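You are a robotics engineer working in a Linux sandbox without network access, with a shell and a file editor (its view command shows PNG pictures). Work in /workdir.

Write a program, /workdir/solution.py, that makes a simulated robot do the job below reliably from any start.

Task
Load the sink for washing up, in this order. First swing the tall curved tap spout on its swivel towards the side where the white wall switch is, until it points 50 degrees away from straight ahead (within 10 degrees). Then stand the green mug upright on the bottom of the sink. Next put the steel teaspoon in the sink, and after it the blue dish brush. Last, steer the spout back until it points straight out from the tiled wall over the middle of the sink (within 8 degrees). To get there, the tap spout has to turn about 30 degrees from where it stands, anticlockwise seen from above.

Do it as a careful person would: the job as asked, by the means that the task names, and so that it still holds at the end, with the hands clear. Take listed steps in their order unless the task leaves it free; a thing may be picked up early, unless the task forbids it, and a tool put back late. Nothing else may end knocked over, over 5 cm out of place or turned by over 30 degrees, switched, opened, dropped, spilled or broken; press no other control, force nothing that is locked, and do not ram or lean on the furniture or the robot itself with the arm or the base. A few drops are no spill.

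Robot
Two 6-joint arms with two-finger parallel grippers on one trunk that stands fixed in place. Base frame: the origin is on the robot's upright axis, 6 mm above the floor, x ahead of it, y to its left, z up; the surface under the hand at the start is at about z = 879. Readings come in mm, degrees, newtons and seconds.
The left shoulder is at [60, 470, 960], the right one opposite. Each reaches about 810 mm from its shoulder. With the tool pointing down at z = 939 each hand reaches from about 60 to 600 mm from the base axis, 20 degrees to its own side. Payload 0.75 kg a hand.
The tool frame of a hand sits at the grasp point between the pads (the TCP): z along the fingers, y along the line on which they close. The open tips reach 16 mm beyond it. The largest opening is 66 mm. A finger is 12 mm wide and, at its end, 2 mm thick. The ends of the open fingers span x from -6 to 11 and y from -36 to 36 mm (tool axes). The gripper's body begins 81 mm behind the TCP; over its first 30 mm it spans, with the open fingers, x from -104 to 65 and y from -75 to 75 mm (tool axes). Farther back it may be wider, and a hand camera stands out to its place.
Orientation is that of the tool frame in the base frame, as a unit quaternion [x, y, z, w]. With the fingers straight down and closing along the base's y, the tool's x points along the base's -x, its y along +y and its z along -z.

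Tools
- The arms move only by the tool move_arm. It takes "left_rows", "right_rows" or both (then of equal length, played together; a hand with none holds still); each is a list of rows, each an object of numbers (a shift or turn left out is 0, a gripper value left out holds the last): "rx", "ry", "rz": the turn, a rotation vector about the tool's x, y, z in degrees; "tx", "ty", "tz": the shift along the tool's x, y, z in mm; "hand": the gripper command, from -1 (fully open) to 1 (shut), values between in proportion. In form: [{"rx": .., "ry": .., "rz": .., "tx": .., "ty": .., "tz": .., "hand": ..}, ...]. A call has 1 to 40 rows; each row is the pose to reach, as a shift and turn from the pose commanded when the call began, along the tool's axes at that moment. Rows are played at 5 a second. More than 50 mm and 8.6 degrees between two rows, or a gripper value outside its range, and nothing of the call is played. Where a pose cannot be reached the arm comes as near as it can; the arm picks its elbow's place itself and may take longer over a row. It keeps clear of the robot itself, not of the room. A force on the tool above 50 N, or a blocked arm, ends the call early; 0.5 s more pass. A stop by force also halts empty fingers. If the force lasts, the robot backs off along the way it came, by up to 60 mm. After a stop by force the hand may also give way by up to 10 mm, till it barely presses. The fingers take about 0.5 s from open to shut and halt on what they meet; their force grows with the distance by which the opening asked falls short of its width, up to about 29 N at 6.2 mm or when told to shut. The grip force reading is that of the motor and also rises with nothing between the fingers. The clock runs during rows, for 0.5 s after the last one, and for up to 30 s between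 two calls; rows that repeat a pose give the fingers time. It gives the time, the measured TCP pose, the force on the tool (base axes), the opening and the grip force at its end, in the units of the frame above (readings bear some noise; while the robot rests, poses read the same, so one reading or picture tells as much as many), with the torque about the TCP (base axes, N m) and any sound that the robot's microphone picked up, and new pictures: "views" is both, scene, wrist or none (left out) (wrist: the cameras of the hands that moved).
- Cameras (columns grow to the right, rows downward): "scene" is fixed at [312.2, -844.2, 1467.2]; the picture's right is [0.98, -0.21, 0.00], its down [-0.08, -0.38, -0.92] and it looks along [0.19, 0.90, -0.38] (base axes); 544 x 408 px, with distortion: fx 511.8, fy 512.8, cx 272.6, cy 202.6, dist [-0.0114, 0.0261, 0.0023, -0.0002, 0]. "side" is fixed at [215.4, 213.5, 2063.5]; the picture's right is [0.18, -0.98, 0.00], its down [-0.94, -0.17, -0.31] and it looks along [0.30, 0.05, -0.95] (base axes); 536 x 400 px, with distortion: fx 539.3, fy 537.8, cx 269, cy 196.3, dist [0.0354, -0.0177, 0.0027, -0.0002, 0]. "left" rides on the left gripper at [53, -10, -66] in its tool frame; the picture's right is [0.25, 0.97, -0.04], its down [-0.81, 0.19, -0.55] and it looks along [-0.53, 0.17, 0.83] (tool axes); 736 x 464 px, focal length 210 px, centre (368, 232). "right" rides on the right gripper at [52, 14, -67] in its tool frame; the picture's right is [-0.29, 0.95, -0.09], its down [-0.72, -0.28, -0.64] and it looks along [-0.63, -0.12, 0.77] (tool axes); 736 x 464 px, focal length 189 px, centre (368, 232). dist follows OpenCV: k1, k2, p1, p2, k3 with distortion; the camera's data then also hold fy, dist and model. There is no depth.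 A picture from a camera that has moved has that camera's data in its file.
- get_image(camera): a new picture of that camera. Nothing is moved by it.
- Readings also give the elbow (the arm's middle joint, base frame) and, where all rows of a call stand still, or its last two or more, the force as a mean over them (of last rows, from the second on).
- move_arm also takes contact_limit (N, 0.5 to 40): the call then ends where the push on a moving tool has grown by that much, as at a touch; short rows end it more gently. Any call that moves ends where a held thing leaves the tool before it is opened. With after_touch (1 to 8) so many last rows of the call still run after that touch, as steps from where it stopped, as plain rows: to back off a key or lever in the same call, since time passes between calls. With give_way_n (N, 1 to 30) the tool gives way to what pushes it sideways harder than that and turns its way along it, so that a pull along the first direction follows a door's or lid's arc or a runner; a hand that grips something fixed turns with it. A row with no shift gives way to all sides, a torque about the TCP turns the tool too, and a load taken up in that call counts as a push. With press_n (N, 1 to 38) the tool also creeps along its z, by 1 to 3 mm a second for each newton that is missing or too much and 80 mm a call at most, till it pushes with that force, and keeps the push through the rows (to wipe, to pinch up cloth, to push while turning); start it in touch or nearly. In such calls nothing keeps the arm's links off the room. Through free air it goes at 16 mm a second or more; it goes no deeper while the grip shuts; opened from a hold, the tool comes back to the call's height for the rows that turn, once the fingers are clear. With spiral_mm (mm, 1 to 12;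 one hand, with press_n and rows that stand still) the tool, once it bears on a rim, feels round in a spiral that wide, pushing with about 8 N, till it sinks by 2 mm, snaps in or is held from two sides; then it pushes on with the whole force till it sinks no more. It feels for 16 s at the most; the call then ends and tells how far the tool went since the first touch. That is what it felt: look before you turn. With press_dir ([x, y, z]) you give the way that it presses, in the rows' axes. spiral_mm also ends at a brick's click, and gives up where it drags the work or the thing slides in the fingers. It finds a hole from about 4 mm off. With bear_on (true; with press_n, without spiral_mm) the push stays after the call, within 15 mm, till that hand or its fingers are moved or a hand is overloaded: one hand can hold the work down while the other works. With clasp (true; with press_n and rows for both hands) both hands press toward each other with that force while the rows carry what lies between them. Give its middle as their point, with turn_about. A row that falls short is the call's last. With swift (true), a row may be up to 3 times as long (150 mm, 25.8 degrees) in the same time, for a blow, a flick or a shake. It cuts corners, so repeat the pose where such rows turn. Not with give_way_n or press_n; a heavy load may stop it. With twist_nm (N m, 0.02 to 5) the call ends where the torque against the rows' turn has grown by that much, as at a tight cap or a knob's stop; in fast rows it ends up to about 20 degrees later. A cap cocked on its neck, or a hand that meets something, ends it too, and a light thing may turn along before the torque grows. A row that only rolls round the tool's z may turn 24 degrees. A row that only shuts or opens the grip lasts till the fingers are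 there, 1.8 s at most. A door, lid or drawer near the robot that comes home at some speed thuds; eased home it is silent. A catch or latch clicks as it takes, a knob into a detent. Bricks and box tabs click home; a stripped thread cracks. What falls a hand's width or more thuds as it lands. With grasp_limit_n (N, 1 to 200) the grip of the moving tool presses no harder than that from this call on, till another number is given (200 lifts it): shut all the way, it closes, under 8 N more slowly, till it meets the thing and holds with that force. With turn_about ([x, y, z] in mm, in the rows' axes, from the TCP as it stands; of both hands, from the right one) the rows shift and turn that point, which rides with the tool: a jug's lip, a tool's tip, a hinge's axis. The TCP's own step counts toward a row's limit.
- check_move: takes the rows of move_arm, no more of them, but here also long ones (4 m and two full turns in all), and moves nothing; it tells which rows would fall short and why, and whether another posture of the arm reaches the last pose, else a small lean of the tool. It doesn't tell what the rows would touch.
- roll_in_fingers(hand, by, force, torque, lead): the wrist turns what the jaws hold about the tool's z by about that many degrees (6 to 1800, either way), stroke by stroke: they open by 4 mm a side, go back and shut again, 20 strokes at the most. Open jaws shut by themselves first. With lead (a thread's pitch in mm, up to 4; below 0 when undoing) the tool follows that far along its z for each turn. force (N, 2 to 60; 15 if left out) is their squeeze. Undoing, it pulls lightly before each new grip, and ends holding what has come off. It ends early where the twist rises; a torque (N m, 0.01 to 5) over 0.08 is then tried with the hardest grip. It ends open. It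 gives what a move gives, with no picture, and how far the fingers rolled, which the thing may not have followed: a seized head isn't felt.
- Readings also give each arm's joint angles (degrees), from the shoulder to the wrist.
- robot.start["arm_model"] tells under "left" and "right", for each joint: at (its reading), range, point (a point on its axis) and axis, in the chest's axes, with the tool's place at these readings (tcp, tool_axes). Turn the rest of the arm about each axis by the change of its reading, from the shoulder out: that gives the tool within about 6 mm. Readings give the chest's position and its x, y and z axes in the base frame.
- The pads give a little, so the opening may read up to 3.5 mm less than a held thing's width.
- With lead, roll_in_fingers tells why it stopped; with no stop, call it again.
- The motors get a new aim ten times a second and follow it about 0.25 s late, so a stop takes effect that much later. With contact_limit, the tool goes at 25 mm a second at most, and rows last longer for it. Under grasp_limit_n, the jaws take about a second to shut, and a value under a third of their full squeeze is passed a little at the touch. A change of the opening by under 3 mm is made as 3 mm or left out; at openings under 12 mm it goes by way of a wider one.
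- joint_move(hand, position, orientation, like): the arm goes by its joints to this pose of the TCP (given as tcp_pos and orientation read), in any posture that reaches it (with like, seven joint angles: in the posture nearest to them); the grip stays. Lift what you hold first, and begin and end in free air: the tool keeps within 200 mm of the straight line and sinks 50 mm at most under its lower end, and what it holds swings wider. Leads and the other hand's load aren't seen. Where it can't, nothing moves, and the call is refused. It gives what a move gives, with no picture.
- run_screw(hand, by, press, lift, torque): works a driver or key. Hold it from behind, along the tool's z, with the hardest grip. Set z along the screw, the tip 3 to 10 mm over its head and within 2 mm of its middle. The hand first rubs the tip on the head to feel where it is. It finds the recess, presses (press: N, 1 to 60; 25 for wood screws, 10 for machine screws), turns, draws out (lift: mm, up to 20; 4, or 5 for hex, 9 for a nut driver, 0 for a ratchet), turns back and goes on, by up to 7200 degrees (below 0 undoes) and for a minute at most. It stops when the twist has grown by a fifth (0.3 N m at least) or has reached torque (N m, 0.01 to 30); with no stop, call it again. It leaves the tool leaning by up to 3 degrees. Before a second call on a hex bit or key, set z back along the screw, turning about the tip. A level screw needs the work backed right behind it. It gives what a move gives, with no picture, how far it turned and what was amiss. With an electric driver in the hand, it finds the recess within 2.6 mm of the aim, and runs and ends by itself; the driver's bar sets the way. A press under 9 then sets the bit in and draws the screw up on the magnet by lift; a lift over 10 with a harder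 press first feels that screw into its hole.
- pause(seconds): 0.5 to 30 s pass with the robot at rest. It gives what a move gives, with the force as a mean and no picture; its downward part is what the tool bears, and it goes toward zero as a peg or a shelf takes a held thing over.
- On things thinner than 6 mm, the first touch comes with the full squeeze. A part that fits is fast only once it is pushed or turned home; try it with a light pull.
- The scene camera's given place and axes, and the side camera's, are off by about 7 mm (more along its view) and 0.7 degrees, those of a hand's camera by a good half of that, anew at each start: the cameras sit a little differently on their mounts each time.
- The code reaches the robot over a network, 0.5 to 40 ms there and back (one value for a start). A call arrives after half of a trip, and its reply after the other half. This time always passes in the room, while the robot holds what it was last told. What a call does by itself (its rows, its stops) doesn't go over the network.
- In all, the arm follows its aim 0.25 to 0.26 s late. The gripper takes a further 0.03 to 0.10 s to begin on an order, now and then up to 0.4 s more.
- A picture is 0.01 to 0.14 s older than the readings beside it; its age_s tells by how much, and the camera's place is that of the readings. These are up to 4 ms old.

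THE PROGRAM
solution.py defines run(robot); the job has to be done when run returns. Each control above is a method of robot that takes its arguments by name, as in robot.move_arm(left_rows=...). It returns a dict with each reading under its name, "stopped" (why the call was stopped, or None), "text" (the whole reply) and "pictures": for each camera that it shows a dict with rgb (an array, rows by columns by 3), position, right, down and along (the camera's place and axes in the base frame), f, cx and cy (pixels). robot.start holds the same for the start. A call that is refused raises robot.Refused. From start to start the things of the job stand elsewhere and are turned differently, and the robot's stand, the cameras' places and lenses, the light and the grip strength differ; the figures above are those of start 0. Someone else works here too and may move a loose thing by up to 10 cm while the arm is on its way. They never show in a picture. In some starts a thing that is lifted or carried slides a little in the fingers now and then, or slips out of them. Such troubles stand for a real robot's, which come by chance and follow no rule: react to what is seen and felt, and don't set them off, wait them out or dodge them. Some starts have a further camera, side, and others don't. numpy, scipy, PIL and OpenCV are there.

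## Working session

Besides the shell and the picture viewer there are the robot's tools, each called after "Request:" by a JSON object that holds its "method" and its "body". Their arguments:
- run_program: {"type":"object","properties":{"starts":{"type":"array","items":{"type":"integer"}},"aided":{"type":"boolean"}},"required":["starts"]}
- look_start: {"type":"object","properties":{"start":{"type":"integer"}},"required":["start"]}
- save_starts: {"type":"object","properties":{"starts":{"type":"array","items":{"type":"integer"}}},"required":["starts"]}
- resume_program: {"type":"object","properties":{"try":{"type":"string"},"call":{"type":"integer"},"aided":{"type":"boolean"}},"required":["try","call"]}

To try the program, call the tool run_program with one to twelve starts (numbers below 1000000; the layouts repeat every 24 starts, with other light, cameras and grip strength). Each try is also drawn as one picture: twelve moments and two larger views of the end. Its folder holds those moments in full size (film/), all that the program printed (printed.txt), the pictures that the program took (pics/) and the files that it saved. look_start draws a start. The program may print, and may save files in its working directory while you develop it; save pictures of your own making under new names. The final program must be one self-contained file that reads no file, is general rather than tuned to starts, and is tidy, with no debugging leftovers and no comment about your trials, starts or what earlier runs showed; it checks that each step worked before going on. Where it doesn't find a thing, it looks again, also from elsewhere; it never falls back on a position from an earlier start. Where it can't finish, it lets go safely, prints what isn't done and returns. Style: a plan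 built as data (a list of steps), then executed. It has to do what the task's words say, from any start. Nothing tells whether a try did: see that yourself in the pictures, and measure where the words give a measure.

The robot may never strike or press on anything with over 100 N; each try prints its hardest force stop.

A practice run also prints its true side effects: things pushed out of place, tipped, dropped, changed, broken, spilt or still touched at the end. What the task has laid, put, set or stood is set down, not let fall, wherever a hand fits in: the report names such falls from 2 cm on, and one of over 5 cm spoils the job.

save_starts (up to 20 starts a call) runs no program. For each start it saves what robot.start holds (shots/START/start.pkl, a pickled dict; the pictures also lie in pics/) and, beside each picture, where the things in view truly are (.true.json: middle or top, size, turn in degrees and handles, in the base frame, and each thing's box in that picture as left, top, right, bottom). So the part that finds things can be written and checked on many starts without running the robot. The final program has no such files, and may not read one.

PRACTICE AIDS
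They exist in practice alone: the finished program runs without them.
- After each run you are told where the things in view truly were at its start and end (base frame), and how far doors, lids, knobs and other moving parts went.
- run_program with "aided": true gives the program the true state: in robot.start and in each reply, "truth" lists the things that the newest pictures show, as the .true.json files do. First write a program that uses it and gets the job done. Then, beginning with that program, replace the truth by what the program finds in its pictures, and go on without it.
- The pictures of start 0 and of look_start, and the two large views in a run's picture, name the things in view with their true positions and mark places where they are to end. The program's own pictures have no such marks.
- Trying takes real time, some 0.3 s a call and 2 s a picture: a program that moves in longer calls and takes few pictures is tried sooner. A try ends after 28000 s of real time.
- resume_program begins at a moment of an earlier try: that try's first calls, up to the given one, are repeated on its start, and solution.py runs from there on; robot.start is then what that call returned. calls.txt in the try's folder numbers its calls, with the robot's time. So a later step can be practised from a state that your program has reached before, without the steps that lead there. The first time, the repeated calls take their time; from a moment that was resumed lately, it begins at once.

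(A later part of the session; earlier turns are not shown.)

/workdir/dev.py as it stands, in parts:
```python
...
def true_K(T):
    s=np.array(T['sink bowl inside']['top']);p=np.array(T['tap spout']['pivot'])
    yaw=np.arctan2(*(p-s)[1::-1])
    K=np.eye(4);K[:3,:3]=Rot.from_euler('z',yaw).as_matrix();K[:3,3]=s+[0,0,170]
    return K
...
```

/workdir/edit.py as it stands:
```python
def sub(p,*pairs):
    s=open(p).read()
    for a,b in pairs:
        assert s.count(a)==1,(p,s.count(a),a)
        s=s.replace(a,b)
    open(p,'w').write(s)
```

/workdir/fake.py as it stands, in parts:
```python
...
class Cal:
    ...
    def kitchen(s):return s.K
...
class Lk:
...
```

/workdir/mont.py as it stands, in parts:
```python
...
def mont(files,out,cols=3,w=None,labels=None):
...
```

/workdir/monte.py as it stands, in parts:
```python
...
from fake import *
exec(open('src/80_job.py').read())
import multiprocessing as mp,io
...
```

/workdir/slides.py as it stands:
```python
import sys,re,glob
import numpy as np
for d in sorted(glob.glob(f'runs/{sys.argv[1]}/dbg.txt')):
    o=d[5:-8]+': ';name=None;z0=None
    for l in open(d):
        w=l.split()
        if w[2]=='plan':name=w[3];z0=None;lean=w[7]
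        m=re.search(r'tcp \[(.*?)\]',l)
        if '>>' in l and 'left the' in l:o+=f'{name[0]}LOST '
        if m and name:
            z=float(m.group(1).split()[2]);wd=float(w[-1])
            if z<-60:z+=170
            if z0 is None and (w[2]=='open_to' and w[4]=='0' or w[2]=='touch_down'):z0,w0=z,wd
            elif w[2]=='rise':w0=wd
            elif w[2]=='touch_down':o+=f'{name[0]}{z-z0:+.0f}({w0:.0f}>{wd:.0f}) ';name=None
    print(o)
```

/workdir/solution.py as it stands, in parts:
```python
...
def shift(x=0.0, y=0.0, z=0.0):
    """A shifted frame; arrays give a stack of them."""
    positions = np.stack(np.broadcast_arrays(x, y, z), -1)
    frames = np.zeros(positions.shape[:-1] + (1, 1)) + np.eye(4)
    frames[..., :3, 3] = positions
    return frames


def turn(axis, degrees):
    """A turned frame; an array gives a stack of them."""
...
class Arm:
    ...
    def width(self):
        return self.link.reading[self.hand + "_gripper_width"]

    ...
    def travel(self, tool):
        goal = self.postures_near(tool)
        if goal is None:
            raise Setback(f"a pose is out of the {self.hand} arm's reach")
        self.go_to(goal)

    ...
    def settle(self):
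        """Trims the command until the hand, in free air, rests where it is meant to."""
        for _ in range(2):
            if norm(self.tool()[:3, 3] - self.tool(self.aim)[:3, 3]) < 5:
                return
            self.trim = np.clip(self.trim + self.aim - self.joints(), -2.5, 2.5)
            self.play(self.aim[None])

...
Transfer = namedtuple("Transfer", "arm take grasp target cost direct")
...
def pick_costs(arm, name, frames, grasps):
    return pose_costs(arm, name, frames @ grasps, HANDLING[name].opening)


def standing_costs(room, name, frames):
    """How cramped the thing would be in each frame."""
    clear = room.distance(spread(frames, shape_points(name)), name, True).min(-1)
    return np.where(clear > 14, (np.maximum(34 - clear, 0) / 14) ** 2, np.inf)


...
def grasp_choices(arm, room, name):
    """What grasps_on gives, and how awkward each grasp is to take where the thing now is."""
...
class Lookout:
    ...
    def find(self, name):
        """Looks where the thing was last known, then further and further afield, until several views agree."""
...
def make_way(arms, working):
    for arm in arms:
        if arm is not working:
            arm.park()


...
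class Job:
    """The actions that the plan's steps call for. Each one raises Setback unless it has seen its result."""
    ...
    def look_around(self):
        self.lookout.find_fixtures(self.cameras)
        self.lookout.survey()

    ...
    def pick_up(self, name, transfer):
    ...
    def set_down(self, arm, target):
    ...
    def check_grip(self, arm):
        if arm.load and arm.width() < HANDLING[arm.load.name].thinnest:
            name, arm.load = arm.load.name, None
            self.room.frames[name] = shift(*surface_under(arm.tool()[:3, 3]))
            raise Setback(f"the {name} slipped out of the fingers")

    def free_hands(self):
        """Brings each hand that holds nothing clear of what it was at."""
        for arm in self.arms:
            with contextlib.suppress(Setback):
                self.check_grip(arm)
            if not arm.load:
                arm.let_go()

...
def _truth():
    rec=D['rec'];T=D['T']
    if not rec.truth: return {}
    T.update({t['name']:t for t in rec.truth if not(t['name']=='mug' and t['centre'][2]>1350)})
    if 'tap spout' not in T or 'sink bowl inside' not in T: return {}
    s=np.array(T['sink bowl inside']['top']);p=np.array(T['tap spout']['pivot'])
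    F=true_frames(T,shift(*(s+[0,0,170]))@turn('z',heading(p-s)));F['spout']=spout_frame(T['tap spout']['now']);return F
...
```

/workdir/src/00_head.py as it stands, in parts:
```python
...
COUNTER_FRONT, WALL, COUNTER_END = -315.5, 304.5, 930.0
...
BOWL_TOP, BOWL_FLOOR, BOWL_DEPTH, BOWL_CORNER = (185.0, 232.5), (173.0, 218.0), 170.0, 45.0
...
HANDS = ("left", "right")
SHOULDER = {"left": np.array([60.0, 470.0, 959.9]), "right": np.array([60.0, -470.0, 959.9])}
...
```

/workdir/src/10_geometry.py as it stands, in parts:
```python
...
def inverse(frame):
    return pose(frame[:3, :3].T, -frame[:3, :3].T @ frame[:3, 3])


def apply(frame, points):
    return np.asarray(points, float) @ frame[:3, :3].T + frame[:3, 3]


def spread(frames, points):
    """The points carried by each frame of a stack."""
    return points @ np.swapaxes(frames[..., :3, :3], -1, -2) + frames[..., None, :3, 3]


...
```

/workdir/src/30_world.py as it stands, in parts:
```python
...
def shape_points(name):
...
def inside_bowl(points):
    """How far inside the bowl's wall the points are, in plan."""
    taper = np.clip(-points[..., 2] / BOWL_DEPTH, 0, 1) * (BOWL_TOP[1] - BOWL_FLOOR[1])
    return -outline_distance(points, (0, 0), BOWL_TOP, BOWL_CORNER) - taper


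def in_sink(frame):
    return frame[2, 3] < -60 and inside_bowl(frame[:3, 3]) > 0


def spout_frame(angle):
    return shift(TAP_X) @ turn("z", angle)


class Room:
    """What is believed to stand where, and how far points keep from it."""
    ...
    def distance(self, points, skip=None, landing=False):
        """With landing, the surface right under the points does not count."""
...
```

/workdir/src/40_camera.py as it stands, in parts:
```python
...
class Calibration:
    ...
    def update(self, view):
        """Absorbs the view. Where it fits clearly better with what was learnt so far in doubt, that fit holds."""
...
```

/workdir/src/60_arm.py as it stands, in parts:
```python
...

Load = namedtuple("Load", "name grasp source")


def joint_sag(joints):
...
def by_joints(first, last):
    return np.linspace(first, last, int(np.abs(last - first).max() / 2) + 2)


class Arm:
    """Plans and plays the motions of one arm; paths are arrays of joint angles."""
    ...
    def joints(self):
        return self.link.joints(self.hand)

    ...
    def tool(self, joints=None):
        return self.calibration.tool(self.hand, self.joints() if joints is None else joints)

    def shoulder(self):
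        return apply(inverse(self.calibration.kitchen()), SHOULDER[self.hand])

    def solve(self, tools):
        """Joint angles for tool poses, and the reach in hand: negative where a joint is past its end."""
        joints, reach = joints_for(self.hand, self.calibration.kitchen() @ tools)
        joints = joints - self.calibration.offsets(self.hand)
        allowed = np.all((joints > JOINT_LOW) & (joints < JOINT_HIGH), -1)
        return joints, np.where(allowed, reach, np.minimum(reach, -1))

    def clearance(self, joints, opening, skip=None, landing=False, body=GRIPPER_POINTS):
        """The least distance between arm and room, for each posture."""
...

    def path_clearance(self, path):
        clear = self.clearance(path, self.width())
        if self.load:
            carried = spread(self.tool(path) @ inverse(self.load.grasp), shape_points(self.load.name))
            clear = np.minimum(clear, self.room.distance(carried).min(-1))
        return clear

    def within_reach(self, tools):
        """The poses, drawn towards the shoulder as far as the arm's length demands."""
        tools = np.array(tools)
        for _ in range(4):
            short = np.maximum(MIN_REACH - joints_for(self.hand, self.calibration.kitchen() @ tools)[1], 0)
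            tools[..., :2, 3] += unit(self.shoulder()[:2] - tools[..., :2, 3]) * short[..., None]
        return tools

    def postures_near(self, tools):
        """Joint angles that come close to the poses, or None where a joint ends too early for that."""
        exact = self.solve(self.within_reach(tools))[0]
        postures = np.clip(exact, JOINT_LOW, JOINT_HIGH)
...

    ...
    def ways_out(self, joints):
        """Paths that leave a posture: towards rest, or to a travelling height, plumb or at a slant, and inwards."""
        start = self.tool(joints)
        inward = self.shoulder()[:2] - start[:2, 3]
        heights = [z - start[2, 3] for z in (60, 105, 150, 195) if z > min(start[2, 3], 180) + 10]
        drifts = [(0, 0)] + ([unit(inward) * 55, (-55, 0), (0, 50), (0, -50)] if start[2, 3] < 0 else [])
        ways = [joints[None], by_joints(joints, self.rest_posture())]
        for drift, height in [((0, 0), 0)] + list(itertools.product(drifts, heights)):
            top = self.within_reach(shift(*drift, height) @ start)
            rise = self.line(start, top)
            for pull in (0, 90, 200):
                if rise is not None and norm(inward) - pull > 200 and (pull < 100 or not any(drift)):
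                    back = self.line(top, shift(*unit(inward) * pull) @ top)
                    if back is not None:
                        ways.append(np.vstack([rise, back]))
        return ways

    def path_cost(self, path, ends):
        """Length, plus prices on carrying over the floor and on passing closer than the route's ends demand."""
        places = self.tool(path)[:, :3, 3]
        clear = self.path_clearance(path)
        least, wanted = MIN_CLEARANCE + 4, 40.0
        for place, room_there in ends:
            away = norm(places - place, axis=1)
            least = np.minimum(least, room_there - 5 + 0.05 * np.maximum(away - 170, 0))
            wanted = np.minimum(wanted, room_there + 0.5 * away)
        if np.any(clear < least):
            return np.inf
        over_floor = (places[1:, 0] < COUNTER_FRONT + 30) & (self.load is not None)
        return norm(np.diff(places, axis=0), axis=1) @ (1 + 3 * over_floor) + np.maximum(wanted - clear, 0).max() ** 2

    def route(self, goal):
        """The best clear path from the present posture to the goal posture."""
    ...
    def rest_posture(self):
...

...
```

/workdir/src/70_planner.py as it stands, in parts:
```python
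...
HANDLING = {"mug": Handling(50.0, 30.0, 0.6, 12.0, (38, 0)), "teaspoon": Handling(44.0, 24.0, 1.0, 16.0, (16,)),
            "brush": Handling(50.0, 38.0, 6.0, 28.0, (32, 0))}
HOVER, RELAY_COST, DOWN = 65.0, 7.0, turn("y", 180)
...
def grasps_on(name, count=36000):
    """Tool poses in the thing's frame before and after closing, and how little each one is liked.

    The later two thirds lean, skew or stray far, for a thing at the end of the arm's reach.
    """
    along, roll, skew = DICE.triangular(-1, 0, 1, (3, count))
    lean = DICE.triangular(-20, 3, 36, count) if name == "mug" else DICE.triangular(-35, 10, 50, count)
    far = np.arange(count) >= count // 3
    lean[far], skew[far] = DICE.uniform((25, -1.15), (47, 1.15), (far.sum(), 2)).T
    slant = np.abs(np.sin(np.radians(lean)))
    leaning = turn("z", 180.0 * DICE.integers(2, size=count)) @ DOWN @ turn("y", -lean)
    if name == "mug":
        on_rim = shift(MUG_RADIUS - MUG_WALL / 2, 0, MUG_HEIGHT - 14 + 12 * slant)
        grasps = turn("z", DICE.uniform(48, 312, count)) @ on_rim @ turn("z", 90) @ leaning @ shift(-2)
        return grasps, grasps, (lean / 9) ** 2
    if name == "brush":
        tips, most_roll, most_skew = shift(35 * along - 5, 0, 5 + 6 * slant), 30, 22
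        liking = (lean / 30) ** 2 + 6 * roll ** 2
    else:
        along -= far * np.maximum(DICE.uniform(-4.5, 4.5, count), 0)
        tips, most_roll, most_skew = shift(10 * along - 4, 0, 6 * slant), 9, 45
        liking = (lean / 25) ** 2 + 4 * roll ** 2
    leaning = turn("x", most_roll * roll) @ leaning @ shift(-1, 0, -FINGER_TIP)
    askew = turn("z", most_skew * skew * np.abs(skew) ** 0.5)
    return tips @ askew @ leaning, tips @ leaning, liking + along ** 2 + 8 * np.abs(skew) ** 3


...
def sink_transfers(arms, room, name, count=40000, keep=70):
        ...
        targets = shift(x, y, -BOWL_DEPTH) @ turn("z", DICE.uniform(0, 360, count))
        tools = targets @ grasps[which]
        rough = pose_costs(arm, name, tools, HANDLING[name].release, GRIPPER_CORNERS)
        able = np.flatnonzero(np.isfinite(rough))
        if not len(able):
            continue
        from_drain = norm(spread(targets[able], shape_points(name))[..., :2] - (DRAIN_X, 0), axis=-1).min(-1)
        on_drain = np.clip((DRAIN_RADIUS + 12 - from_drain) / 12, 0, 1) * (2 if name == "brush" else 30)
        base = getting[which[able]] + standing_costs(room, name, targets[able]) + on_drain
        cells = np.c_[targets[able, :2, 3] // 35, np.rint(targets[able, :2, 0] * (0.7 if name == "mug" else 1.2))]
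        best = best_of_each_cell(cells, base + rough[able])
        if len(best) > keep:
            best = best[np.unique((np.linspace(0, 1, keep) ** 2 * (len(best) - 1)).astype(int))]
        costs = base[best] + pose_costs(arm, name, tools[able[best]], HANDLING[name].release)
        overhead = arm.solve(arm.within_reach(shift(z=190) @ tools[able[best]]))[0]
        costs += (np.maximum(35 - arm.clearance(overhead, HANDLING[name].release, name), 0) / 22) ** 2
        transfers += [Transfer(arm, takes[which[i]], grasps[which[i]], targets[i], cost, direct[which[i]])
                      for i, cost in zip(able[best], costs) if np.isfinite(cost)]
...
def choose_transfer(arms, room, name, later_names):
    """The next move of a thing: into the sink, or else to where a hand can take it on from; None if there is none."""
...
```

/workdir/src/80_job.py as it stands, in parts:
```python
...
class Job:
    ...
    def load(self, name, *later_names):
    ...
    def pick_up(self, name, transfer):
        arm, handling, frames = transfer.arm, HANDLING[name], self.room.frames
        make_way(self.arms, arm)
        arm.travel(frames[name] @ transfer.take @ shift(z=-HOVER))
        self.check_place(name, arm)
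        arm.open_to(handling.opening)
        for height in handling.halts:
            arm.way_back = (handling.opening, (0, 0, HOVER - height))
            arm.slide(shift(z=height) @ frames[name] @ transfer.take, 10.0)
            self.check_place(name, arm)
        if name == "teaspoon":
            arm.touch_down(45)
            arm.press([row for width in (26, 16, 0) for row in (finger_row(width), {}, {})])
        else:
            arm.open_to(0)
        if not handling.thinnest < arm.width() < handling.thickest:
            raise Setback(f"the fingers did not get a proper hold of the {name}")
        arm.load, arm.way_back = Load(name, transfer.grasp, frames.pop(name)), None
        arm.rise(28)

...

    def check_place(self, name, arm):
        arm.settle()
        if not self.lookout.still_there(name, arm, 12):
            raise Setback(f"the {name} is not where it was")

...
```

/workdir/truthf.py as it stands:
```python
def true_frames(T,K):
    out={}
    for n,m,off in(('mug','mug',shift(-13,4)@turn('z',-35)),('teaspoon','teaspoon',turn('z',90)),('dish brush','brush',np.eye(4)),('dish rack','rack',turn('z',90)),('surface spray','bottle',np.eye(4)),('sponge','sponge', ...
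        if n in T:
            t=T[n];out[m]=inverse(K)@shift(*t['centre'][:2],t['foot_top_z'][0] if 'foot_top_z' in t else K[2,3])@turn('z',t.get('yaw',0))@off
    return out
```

```bash
cd /workdir && cat build.sh; python3 slides.py '020*'; mkdir -p exp && cat > exp/grip.py <<'E'

def _exp(robot):
    job=Job(robot);job.look_around();R=np.random.default_rng(1);arm=job.arms[0];room=job.room;name='teaspoon'
    job.lookout.find(name);make_way(job.arms,arm)
    def check_place(self,name,arm):arm.settle()
    Job.check_place=check_place
    out=''
    for k in range(NGRIPS):
        F=_truth()[name];F[2,3]=0 if F[2,3]>-50 else -170
        if D['T'][name]['centre'][2]<600:out+='floor';break
        room.frames[name]=F
        takes,grasps,liking,picking=grasp_choices(arm,room,name)
        if not np.isfinite(picking).any():out+='unreachable';break
        i=R.choice(np.argsort(liking+picking)[:25])
        G=shift(R.uniform(-200,-50,400),R.uniform(360,450,400))@turn('z',R.uniform(0,360,400))
        c=standing_costs(room,name,G)+pick_costs(arm,name,G,grasps[i])-np.minimum(norm(G[:,:2,3]-F[:2,3],axis=1),150)/60
        t=Transfer(arm,takes[i],grasps[i],G[c.argmin()],0,True);v=VARIANT(k)
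        try:
            job.pick_up(name,t);w0=arm.width()
            arm.travel(shift(z=45)@t.target@t.grasp);job.check_grip(arm);w1=arm.width()
            job.set_down(arm,t.target);out+=f'{v}{"" if w0-w1<0.15 else f"({w1-w0:.1f})"} '
        except Setback as e:
            out+=f'{v}{"LOST" if "left the tool" in str(e) or "slipped" in str(e) else str(e)[:30]} ';job.free_hands()
    print(out)
def VARIANT(k):return 'a'
NGRIPS=12
_run=_exp
E
./build.sh && cat exp/grip.py >> solution.py
```

```text
#!/bin/bash
if [ "$1" = final ]; then cat src/[0-8]*.py > solution.py; else cat src/*.py > solution.py; fi
python3 -c "import ast;ast.parse(open('solution.py').read())" && wc -l solution.py
020_start106: mLOST m+0(5>5) m-1(5>5) t-2(8>8) t-1(7>6) b-0(17>17) 
020_start107: m+1(4>4) t+2(7>7) t-1(7>7) b-2(19>19) 
020_start90: m+4(4>4) t+3(8>8) bLOST 
1536 solution.py
```

Request:
{"method": "run_program", "body": {"starts": [87,94,107,74,96,98], "aided": true}}

```text
start 87: the program ran to its end; ended at 432 s after 235 calls; force stops 0; side effects: teaspoon was let fall 4 cm into its place; picture: runs/021_start87/film.png
truly, at the start (base frame, mm): tap spout middle [707.0, -134.0, 1149.0], turned to 20.0 degrees (shut 0.0, open 60.0); mug middle [366.0, 189.0, 923.0], turned -47.0 degrees; sink bowl inside top [544.0, -111.0, 707.0], turned -89.0 degrees; teaspoon middle [594.0, 271.0, 880.0], turned -30.0 degrees; dish brush middle [439.0, -476.0, 897.0], turned -62.0 degrees; sponge middle [298.0, 436.0, 893.0]
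truly, at the end (base frame, mm): tap spout middle [707.0, -134.0, 1149.0], turned to 20.0 degrees (shut 0.0, open 60.0); mug middle [366.0, 189.0, 923.0], turned -47.0 degrees; sink bowl inside top [544.0, -111.0, 707.0], turned -89.0 degrees; teaspoon middle [391.0, 303.0, 880.0], turned -79.0 degrees; dish brush middle [439.0, -476.0, 897.0], turned -62.0 degrees; sponge middle [298.0, 436.0, 893.0]; plug middle [767.0, 73.0, 892.0], turned -92.0 degrees
truly, parts that move: tap spout turns from 0 (shut) to 60 (open) degrees: 20 at the start, 20 to 20 on the way, 20 at the end; tap lever turns from 0 (shut) to 40 (open) degrees: 0 at the start, 0 to 0 on the way, 0 at the end; surface spray trigger turns from 0 (shut) to 20 (open) degrees: -0 at the start, -0 to -0 on the way, -0 at the end
   >> 111 stopped in row 6 (left hand): the held thing left the tool; the commanded pose is now the measured one
   >> 234 stopped in row 8 (left hand): the held thing left the tool; the commanded pose is now the measured one
a a a a aLOST a a a a a a aLOST

start 94: the program ran to its end; ended at 553 s after 270 calls; force stops 0; side effects: none; picture: runs/021_start94/film.png
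truly, at the start (base frame, mm): tap spout middle [714.0, -259.0, 1162.0], turned to 20.0 degrees (shut 0.0, open 60.0); mug middle [339.0, 103.0, 936.0], turned 110.0 degrees; sink bowl inside top [552.0, -233.0, 720.0], turned -90.0 degrees; teaspoon middle [560.0, 102.0, 893.0], turned -90.0 degrees; dish brush middle [351.0, -655.0, 910.0], turned 166.0 degrees; sponge middle [371.0, 275.0, 906.0]; surface spray middle [665.0, 578.0, 1025.0], turned -148.0 degrees; surface spray trigger middle [696.0, 598.0, 1115.0], turned to -0.0 degrees (shut 0.0, open 20.0); top sink counter drawer middle [485.0, 450.0, 762.0], slid to 0.0 (shut 0.0, open 475.0)
truly, at the end (base frame, mm): tap spout middle [714.0, -259.0, 1162.0], turned to 20.0 degrees (shut 0.0, open 60.0); mug middle [339.0, 103.0, 936.0], turned 110.0 degrees; sink bowl inside top [552.0, -233.0, 720.0], turned -90.0 degrees; teaspoon middle [493.0, 129.0, 893.0], turned -111.0 degrees; dish brush middle [351.0, -655.0, 910.0], turned 166.0 degrees; sponge middle [371.0, 275.0, 906.0]; plug middle [792.0, -38.0, 906.0], turned -92.0 degrees; top sink counter drawer middle [485.0, 450.0, 762.0], slid to 0.0 (shut 0.0, open 475.0)
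truly, parts that move: tap spout turns from 0 (shut) to 60 (open) degrees: 20 at the start, 20 to 20 on the way, 20 at the end; surface spray trigger turns from 0 (shut) to 20 (open) degrees: -0 at the start, -0 to -0 on the way, -0 at the end; top sink counter drawer slides from 0 (shut) to 475 (open) mm: 0 at the start, 0 to 0 on the way, 0 at the end; tap lever turns from 0 (shut) to 40 (open) degrees: 0 at the start, 0 to 0 on the way, 0 at the end; sink light switch slides from 0 (shut) to 10 (open) mm: 10 at the start, 10 to 10 on the way, 10 at the end; second sink counter drawer slides from 0 (shut) to 475 (open) mm: 0 at the start, 0 to 0 on the way, 0 at the end
   >> 233 stopped in row 6 (left hand): the held thing left the tool; the commanded pose is now the measured one
a a a(-0.2) a a a a a a aLOST a a

start 107: the program ran to its end; ended at 405 s after 225 calls; force stops 0; side effects: none; picture: runs/021_start107/film.png
truly, at the start (base frame, mm): tap spout middle [745.0, -120.0, 1164.0], turned to 20.0 degrees (shut 0.0, open 60.0); mug middle [334.0, 227.0, 938.0], turned -8.0 degrees; sink bowl inside top [583.0, -95.0, 722.0], turned -89.0 degrees; teaspoon middle [677.0, 326.0, 895.0], turned 31.0 degrees; dish brush middle [395.0, -528.0, 911.0], turned 16.0 degrees; sponge middle [463.0, 442.0, 908.0]
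truly, at the end (base frame, mm): tap spout middle [745.0, -120.0, 1164.0], turned to 20.0 degrees (shut 0.0, open 60.0); mug middle [334.0, 227.0, 938.0], turned -8.0 degrees; sink bowl inside top [583.0, -95.0, 722.0], turned -89.0 degrees; teaspoon middle [519.0, 262.0, 895.0], turned 51.0 degrees; dish brush middle [395.0, -528.0, 911.0], turned 16.0 degrees; sponge middle [463.0, 442.0, 908.0]; plug middle [815.0, 91.0, 908.0], turned -91.0 degrees; surface spray middle [729.0, 659.0, 1027.0], turned -105.0 degrees
truly, parts that move: tap spout turns from 0 (shut) to 60 (open) degrees: 20 at the start, 20 to 20 on the way, 20 at the end; surface spray trigger turns from 0 (shut) to 20 (open) degrees: -0 at the start, -0 to -0 on the way, -0 at the end
   >> 69 stopped in row 6 (left hand): the held thing left the tool; the commanded pose is now the measured one
a a aLOST a a a(-0.2) a a(-0.5) a(-0.2) a a a

start 74: the program ran to its end; ended at 456 s after 246 calls; force stops 0; side effects: none; picture: runs/021_start74/film.png
truly, at the start (base frame, mm): tap spout middle [698.0, 28.0, 1152.0], turned to 20.0 degrees (shut 0.0, open 60.0); mug middle [354.0, 398.0, 926.0], turned 85.0 degrees; sink bowl inside top [536.0, 53.0, 710.0], turned -89.0 degrees; teaspoon middle [538.0, 441.0, 883.0], turned -156.0 degrees; dish brush middle [410.0, -333.0, 899.0], turned -24.0 degrees; sponge middle [324.0, 545.0, 896.0]; dish rack middle [506.0, -671.0, 942.0], turned -89.0 degrees
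truly, at the end (base frame, mm): tap spout middle [698.0, 28.0, 1152.0], turned to 20.0 degrees (shut 0.0, open 60.0); mug middle [354.0, 398.0, 926.0], turned 85.0 degrees; sink bowl inside top [536.0, 53.0, 710.0], turned -89.0 degrees; teaspoon middle [478.0, 416.0, 883.0], turned 11.0 degrees; dish brush middle [410.0, -333.0, 899.0], turned -24.0 degrees; sponge middle [324.0, 545.0, 896.0]; plug middle [761.0, 250.0, 896.0], turned -90.0 degrees; dish rack middle [506.0, -671.0, 942.0], turned -89.0 degrees; surface spray middle [672.0, 784.0, 1015.0], turned -136.0 degrees
truly, parts that move: tap spout turns from 0 (shut) to 60 (open) degrees: 20 at the start, 20 to 20 on the way, 20 at the end; surface spray trigger turns from 0 (shut) to 20 (open) degrees: -0 at the start, -0 to -0 on the way, -0 at the end; second sink counter drawer slides from 0 (shut) to 475 (open) mm: 0 at the start, 0 to 0 on the way, 0 at the end
a a a a a a a a a a a a

start 96: the program ran to its end; ended at 501 s after 250 calls; force stops 0; side effects: none; picture: runs/021_start96/film.png
truly, at the start (base frame, mm): tap spout middle [732.0, 227.0, 1151.0], turned to 20.0 degrees (shut 0.0, open 60.0); mug middle [397.0, 636.0, 925.0], turned 106.0 degrees; sink bowl inside top [570.0, 254.0, 709.0], turned -90.0 degrees; teaspoon middle [601.0, 611.0, 883.0], turned -33.0 degrees; dish brush middle [472.0, -98.0, 899.0], turned -148.0 degrees; dish rack middle [562.0, -470.0, 942.0], turned -90.0 degrees; dishwasher program dial middle [267.0, -448.0, 760.0], turned to 0.0 degrees (shut 0.0, open 240.0)
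truly, at the end (base frame, mm): tap spout middle [732.0, 227.0, 1151.0], turned to 20.0 degrees (shut 0.0, open 60.0); mug middle [397.0, 636.0, 925.0], turned 106.0 degrees; sink bowl inside top [570.0, 254.0, 709.0], turned -90.0 degrees; teaspoon middle [523.0, 646.0, 883.0], turned 64.0 degrees; dish brush middle [472.0, -98.0, 899.0], turned -148.0 degrees; sponge middle [334.0, 780.0, 895.0]; dishwasher program dial middle [267.0, -448.0, 760.0], turned to 0.0 degrees (shut 0.0, open 240.0); dish rack middle [562.0, -470.0, 942.0], turned -90.0 degrees; plug middle [800.0, 456.0, 895.0], turned -90.0 degrees; surface spray middle [694.0, 1031.0, 1014.0], turned -67.0 degrees
truly, parts that move: tap spout turns from 0 (shut) to 60 (open) degrees: 20 at the start, 20 to 20 on the way, 20 at the end; dishwasher program dial turns from 0 (shut) to 240 (open) degrees: 0 at the start, 0 to 0 on the way, 0 at the end; tap lever turns from 0 (shut) to 40 (open) degrees: 0 at the start, 0 to 0 on the way, 0 at the end; surface spray trigger turns from 0 (shut) to 20 (open) degrees: -0 at the start, -0 to -0 on the way, -0 at the end
a a(-0.3) a(-0.2) a a a a a a a a a

start 98: the program ran to its end; ended at 560 s after 270 calls; force stops 0; side effects: none; picture: runs/021_start98/film.png
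truly, at the start (base frame, mm): tap spout middle [698.0, 28.0, 1152.0], turned to 20.0 degrees (shut 0.0, open 60.0); mug middle [354.0, 398.0, 926.0], turned 85.0 degrees; sink bowl inside top [536.0, 53.0, 710.0], turned -89.0 degrees; teaspoon middle [538.0, 441.0, 883.0], turned -156.0 degrees; dish brush middle [410.0, -333.0, 899.0], turned -24.0 degrees; sponge middle [324.0, 545.0, 896.0]; dish rack middle [506.0, -671.0, 942.0], turned -89.0 degrees
truly, at the end (base frame, mm): tap spout middle [698.0, 28.0, 1152.0], turned to 20.0 degrees (shut 0.0, open 60.0); mug middle [354.0, 398.0, 926.0], turned 85.0 degrees; sink bowl inside top [536.0, 53.0, 710.0], turned -89.0 degrees; teaspoon middle [481.0, 415.0, 883.0], turned 11.0 degrees; dish brush middle [410.0, -333.0, 899.0], turned -24.0 degrees; sponge middle [324.0, 545.0, 896.0]; plug middle [761.0, 250.0, 896.0], turned -90.0 degrees; dish rack middle [506.0, -671.0, 942.0], turned -89.0 degrees; surface spray middle [672.0, 784.0, 1015.0], turned -136.0 degrees
truly, parts that move: tap spout turns from 0 (shut) to 60 (open) degrees: 20 at the start, 20 to 20 on the way, 20 at the end; surface spray trigger turns from 0 (shut) to 20 (open) degrees: -0 at the start, -0 to -0 on the way, -0 at the end; tap lever turns from 0 (shut) to 40 (open) degrees: 0 at the start, 0 to 0 on the way, 0 at the end
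a a a(-0.2) a a a a a a a a a
```

```bash
cd /workdir && python3 - <<'E'
from edit import sub
sub('src/60_arm.py',
('''        """Paths that leave a posture: towards rest, or to a travelling height, plumb or at a slant, and inwards."""''',
 '''        """Paths that leave a posture: towards rest, or along the counter or to a travelling height, then inwards."""'''),
('''        ways = [joints[None], by_joints(joints, self.rest_posture())]
        for drift, height in [((0, 0), 0)] + list(itertools.product(drifts, heights)):
''','''        runs = (0, 100, 190, 280) if self.load and start[2, 3] > 0 else (0,)
        level = [((0, math.copysign(run, inward[1])), 0) for run in runs]
        ways = [joints[None], by_joints(joints, self.rest_posture())]
        for drift, height in level + list(itertools.product(drifts, heights)):
'''),
('''    def path_cost(self, path, ends):
        """Length, plus prices on carrying over the floor and on passing closer than the route's ends demand."""
''','''    def peril(self, places):
        """The odds that what fell at each place could not be fetched back: from the floor, afar or by the mug."""
        landings = np.clip(places[:, :2], np.subtract(60, BOWL_FLOOR), np.subtract(BOWL_FLOOR, 60))
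        shoulders = apply(inverse(self.calibration.kitchen()), list(SHOULDER.values()))[:, :2]
        odds = (norm(landings[:, None] - shoulders, axis=-1).min(1) - 520) / 100
        if "mug" in self.room.frames:
            odds = np.maximum(odds, (170 - norm(landings - self.room.frames["mug"][:2, 3], axis=1)) / 80)
        return np.where(inside_bowl(places) > -60, np.clip(odds, 0.15, 1), places[:, 0] < COUNTER_FRONT + 30)

    def path_cost(self, path, ends):
        """Length, plus prices on carrying in peril and on passing closer than the route's ends demand."""
'''),
('''        over_floor = (places[1:, 0] < COUNTER_FRONT + 30) & (self.load is not None)
        return norm(np.diff(places, axis=0), axis=1) @ (1 + 3 * over_floor) + np.maximum(wanted - clear, 0).max() ** 2
''','''        price = 1 + 7 * self.peril(places[1:]) * (self.load is not None)
        return norm(np.diff(places, axis=0), axis=1) @ price + np.maximum(wanted - clear, 0).max() ** 2
'''))
sub('src/70_planner.py',
('''        liking = (lean / 30) ** 2 + 6 * roll ** 2
''','''        liking = (lean / 30) ** 2 + 6 * roll ** 2 + 3 * along ** 2
'''),
('''        base = getting[which[able]] + standing_costs(room, name, targets[able]) + on_drain
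''','''        peril = arm.peril(targets[able, :3, 3]) * (3 if name == "teaspoon" else 0)
        base = getting[which[able]] + standing_costs(room, name, targets[able]) + on_drain + peril
'''))
sub('src/80_job.py',
('''        arm.travel(frames[name] @ transfer.take @ shift(z=-HOVER))
        self.check_place(name, arm)
''','''        arm.travel(frames[name] @ transfer.take @ shift(z=-HOVER))
        arm.settle()
        self.check_place(name, arm)
'''),
('''transfer.take, 10.0)
            self.check_place(name, arm)
''','''transfer.take, 10.0)
            arm.settle()
            if not in_sink(frames[name]):
                self.check_place(name, arm)
'''),
('''    def check_place(self, name, arm):
        arm.settle()
''','''    def check_place(self, name, arm):
'''))
E
cat > route_test.py <<'E'
from fake import *
import multiprocessing as mp
def one(s):
    st,T=load(s);K=true_K(T);F=true_frames(T,K);F.setdefault('rack',shift(-25,-725));F.setdefault('bottle',shift(110,730))
    room=Room();del room.frames['unexplored'];room.frames['spout']=spout_frame(50);room.frames.update(F)
    arms=[Arm(h,Lk(dict(st,left_gripper_width=8,right_gripper_width=8)),Cal(K),room) for h in HANDS]
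    im=np.full((260,400,3),255,np.uint8);px=lambda P:np.int32(np.c_[200-np.atleast_2d(P)[:,1]/3,70-np.atleast_2d(P)[:,0]/3])
    cv2.polylines(im,[px(np.array([(185,232),(185,-232),(-185,-232),(-185,232)]))],True,0);cv2.polylines(im,[px(np.array([(-315,600),(-315,-600)]))],False,0)
    for a in arms:cv2.circle(im,tuple(px(a.shoulder())[0]),5,0,-1)
    o=f'{s}: ';names=list(HANDLING)
    for k,(n,col) in enumerate(zip(names,((0,160,0),(0,0,255),(255,0,0)))):
        if n not in F:continue
        for _ in range(3):
            t=choose_transfer(arms,room,n,names[k+1:])
            if t is None:o+='NONE ';break
            a=t.arm;g=room.frames.pop(n)@t.take;a.load=Load(n,t.grasp,5);a.aim=a.solve(a.within_reach(shift(z=28)@g))[0]
            P=a.tool(a.route(a.postures_near(shift(z=26)@t.target@t.grasp)))[:,:3,3];d=norm(np.diff(P,axis=0),axis=1)
            o+=f'{n[0]} {d.sum():.0f}/{d@a.peril(P[1:]):.0f} c{t.cost:.1f} | ';cv2.polylines(im,[px(P)],False,col)
            a.load=None;room.frames[n]=t.target
            if in_sink(t.target):cv2.polylines(im,[cv2.convexHull(px(apply(t.target,shape_points(n))))],True,col,2);break
    return o,im
S=eval(sys.argv[1])
with mp.Pool(2) as p:r=p.map(one,S,1)
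print('\n'.join(x[0] for x in r));mont([x[1] for x in r],'v/m.png',4,labels=list(S))
E
time python3 route_test.py 'range(24)'
```

```text
0: m 507/82 c0.1 | t 672/66 c1.2 | b 228/5 c0.2 | b 546/123 c0.3 | 
1: m 206/22 c1.8 | m 539/116 c0.9 | t 298/0 c0.4 | t 598/62 c0.9 | b 530/207 c2.1 | 
2: m 415/102 c0.3 | t 648/98 c2.0 | b 526/196 c0.9 | 
3: m 582/74 c0.2 | t 828/105 c1.4 | b 351/0 c7.0 | b 553/117 c1.3 | 
4: m 181/0 c0.9 | m 522/151 c1.5 | t 453/0 c1.7 | t 586/59 c1.7 | b 684/168 c1.8 | 
5: m 366/0 c0.7 | m 456/188 c0.9 | t 824/0 c5.1 | t 456/66 c1.6 | b 607/239 c5.4 | 
6: m 459/197 c2.0 | t 427/0 c0.7 | t 618/63 c1.5 | b 599/161 c2.2 | 
7: m 404/313 c9.1 | t 515/0 c1.9 | t 582/56 c0.7 | b 460/93 c1.2 | 
8: m 262/61 c1.5 | m 695/167 c2.7 | t 553/0 c0.2 | t 545/64 c1.0 | b 666/184 c1.0 | 
9: m 165/0 c0.6 | m 596/103 c0.5 | t 308/0 c0.2 | t 730/106 c2.8 | b 524/98 c1.5 | 
10: m 252/0 c0.8 | m 332/323 c5.4 | t 366/0 c1.3 | t 597/62 c1.2 | b 540/151 c2.1 | 
11: m 400/239 c4.9 | t 686/0 c1.9 | t 508/64 c1.3 | b 690/251 c4.1 | 
12: m 210/50 c1.1 | m 369/286 c2.8 | t 511/0 c1.2 | t 647/60 c2.0 | b 420/160 c0.9 | 
13: m 706/4 c1.4 | m 429/74 c0.4 | t 658/0 c1.6 | t 534/62 c1.0 | b 531/104 c1.0 | 
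14: m 417/63 c0.2 | t 1094/128 c5.3 | b 730/78 c7.4 | 
15: m 426/214 c4.2 | t 565/0 c0.5 | t 507/99 c2.0 | b 520/126 c0.9 | 
16: m 725/72 c0.3 | t 460/58 c1.1 | b 455/0 c1.3 | b 696/59 c0.7 | 
17: m 677/83 c1.4 | m 642/207 c1.5 | t 592/0 c1.8 | t 596/114 c2.0 | b 642/207 c1.4 | 
18: m 610/107 c0.5 | t 602/54 c1.2 | b 514/34 c1.4 | b 415/66 c0.4 | 
19: m 579/197 c2.7 | t 680/0 c0.4 | t 434/98 c3.1 | b 528/166 c1.0 | 
20: m 435/283 c5.9 | t 547/0 c1.0 | t 598/58 c1.2 | b 538/74 c1.0 | 
21: m 546/163 c0.8 | t 448/0 c1.2 | t 543/80 c1.1 | b 547/130 c2.5 | 
22: m 647/225 c4.3 | t 484/0 c1.9 | t 656/53 c0.8 | b 653/75 c2.0 | 
23: m 249/0 c0.9 | m 516/186 c1.0 | t 453/0 c3.9 | t 611/59 c1.2 | b 553/118 c0.6 | 
real	3m32.049s
user	6m43.402s
sys	0m9.312s
```

View /workdir/v/m.png

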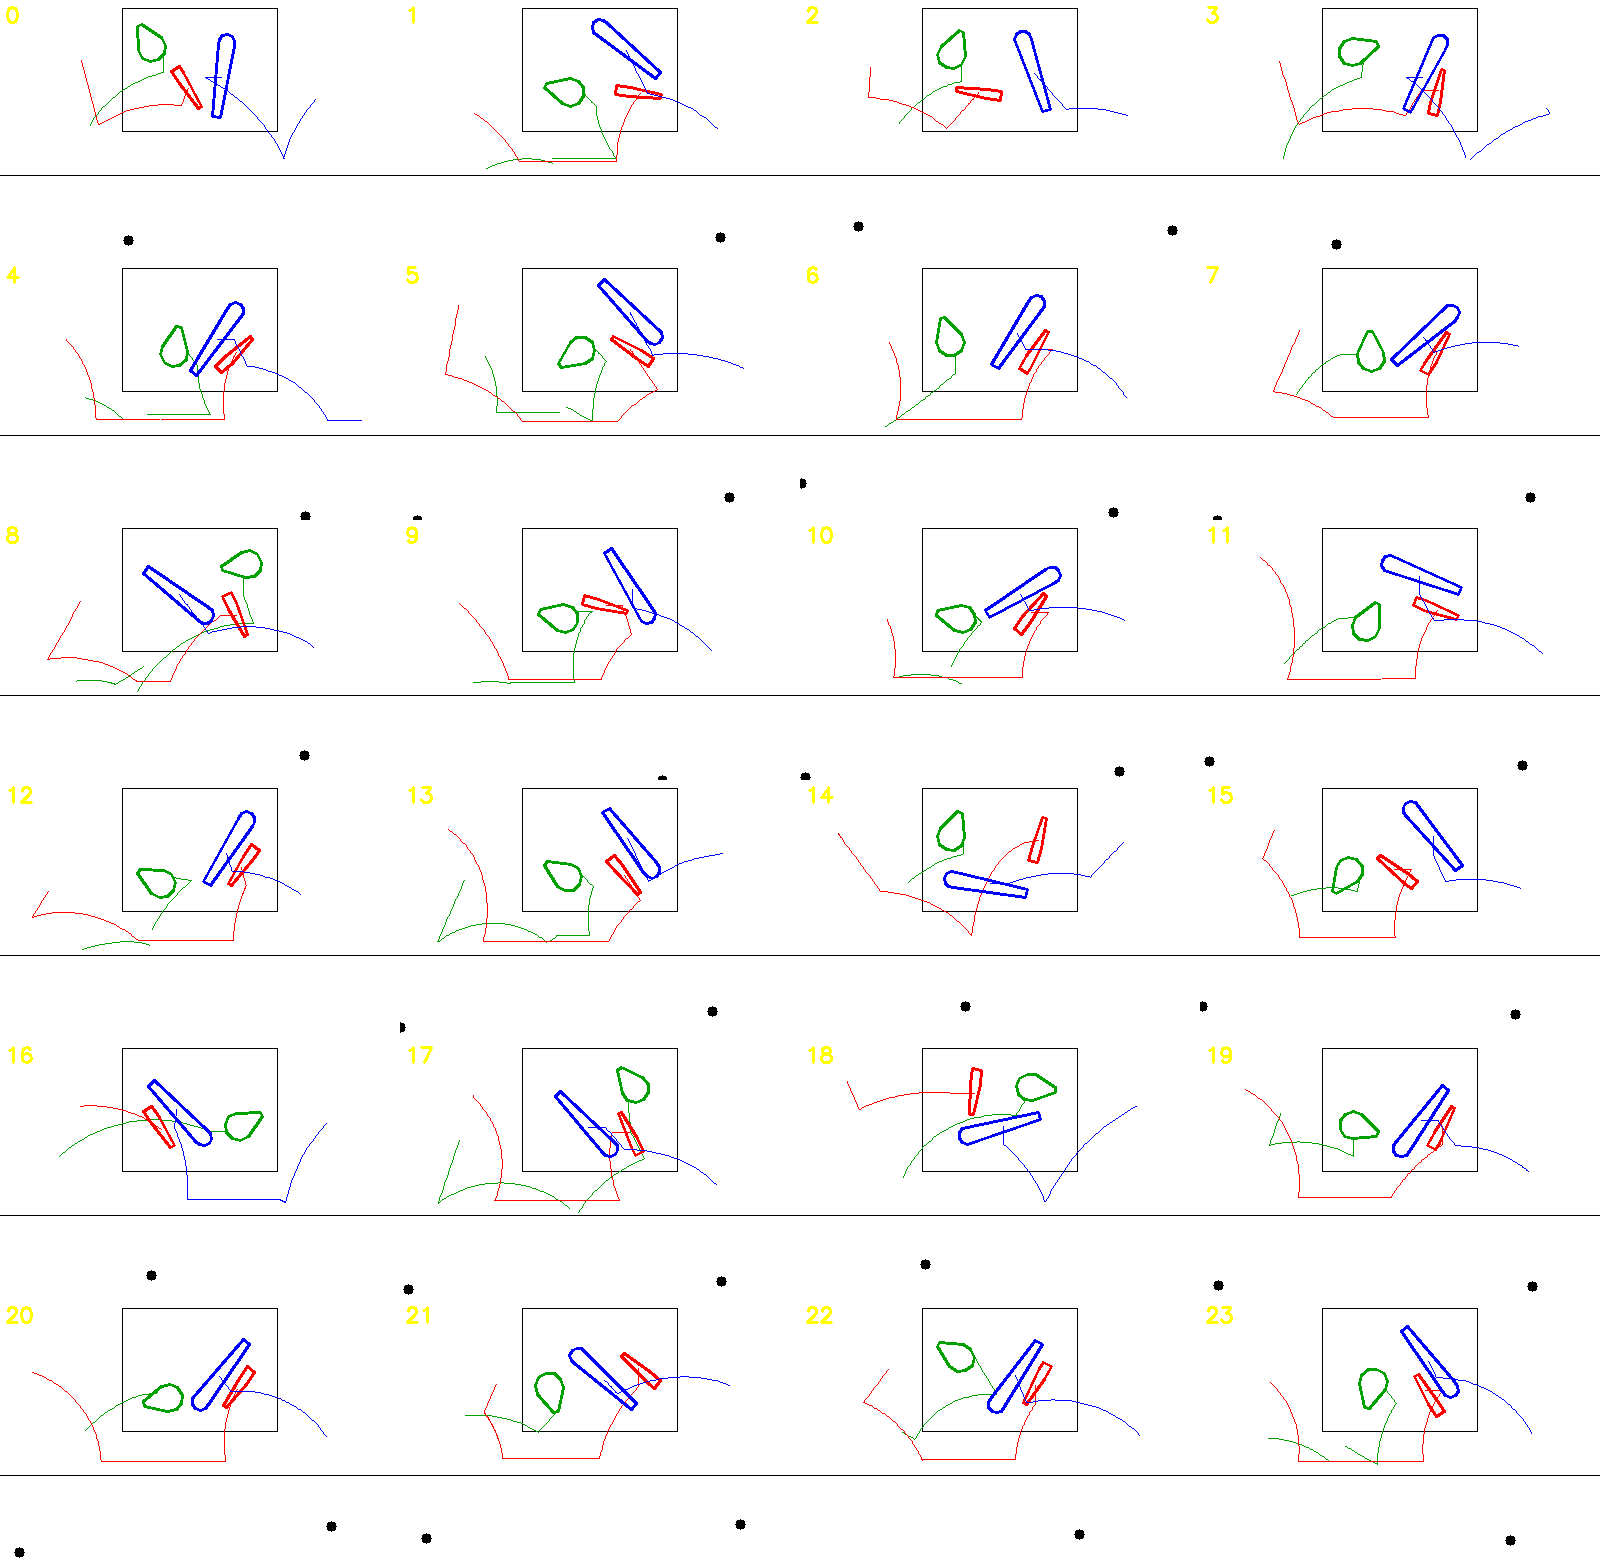

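```bash
cd /workdir && python3 - <<'E'
from edit import sub
sub('src/60_arm.py',
('''Load = namedtuple("Load", "name grasp source")''','''Load = namedtuple("Load", "name grasp source")
# How much it is worth to keep each thing where a fall can be made good; only the fingertips hold the teaspoon.
CAUTION = {"mug": 1.5, "teaspoon": 7.0, "brush": 2.5}'''),
('''        price = 1 + 7 * self.peril(places[1:]) * (self.load is not None)
        return norm(np.diff(places, axis=0), axis=1) @ price + np.maximum(wanted - clear, 0).max() ** 2
''','''        lengths = norm(np.diff(places, axis=0), axis=1)
        if self.load:
            lengths *= 1 + CAUTION[self.load.name] * self.peril(self.carried(path[1:])[:, :3, 3])
        return lengths.sum() + np.maximum(wanted - clear, 0).max() ** 2
'''),
('''    def path_clearance(self, path):
        clear = self.clearance(path, self.width())
        if self.load:
            carried = spread(self.tool(path) @ inverse(self.load.grasp), shape_points(self.load.name))
            clear = np.minimum(clear, self.room.distance(carried).min(-1))
''','''    def carried(self, path):
        return self.tool(path) @ inverse(self.load.grasp)

    def path_clearance(self, path):
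        clear = self.clearance(path, self.width())
        if self.load:
            points = spread(self.carried(path), shape_points(self.load.name))
            clear = np.minimum(clear, self.room.distance(points).min(-1))
'''),
('''        """The odds that what fell at each place could not be fetched back: from the floor, afar or by the mug."""''',
 '''        """How hard it would be to fetch back what fell at each place: from the floor, from afar or from by the mug."""'''),
("np.clip(odds, 0.15, 1), places[:, 0] < COUNTER_FRONT + 30)","np.clip(odds, 0.15, 1), 2 * (places[:, 0] < COUNTER_FRONT + 30))"))
sub('src/70_planner.py',('''arm.peril(targets[able, :3, 3]) * (3 if name == "teaspoon" else 0)''','''0.35 * CAUTION[name] * arm.peril(targets[able, :3, 3])'''))
E
python3 redo2.py '0[12][068]_start[789]*' brush find1 find2; python3 redo2.py '018*' mug find2
```

```text
brush find1 82 missed 41 err [ 3.7 45.  74.3] true [0.7 1.6 4.7] false [0.8 1.6 2. ]
 weakest true [ 20.   90.  207.   67.3  -3.3   0.7] [ 20.   90.  269.   45.   -9.    0.8] [  20.    90.   371.    33.3 -179.9    1.1]
 top false [  18.    88.    87.     2.  -194.5 -239.1    0. ] [  16.    74.    91.     1.9   -4.8 -531.7    0. ] [  20.    90.   215.     1.9  -21.2 -278.4    0. ]
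brush find2 44 missed 4 err [ 3.1 34.2 56.5] true [0.5 2.9 9.4] false [0.9 1.6 3. ]
 weakest true [  20.    90.   220.    53.5 -171.9    0.5] [ 20.   90.  153.   33.  178.9   1.5] [ 20.   90.  399.   56.5 176.    1.8]
 top false [ 20.   90.  412.    3.  235.5 904.2   0. ] [ 20.   90.  282.    2.  -29.2 260.8   0. ] [  16.    72.    87.     2.  -272.3 -366.3    0. ]
mug find2 13 missed 0 err [1.5 3.  5.3] true [6.1 8.4 9. ] false [0.2 0.6 0.6]
 weakest true [18.  91.  41.   1.9 -0.5  6.1] [18.  87.  43.   5.3  2.5  8.4] [18.  89.  68.   0.7  0.2  8.6]
 top false [ 18.   91.   41.    0.6 -49.8 517.9   0. ] [  18.    89.    41.     0.6 -275.4  526.5    0. ] [  18.    84.    85.     0.4 -310.6  384.6    0. ]
```

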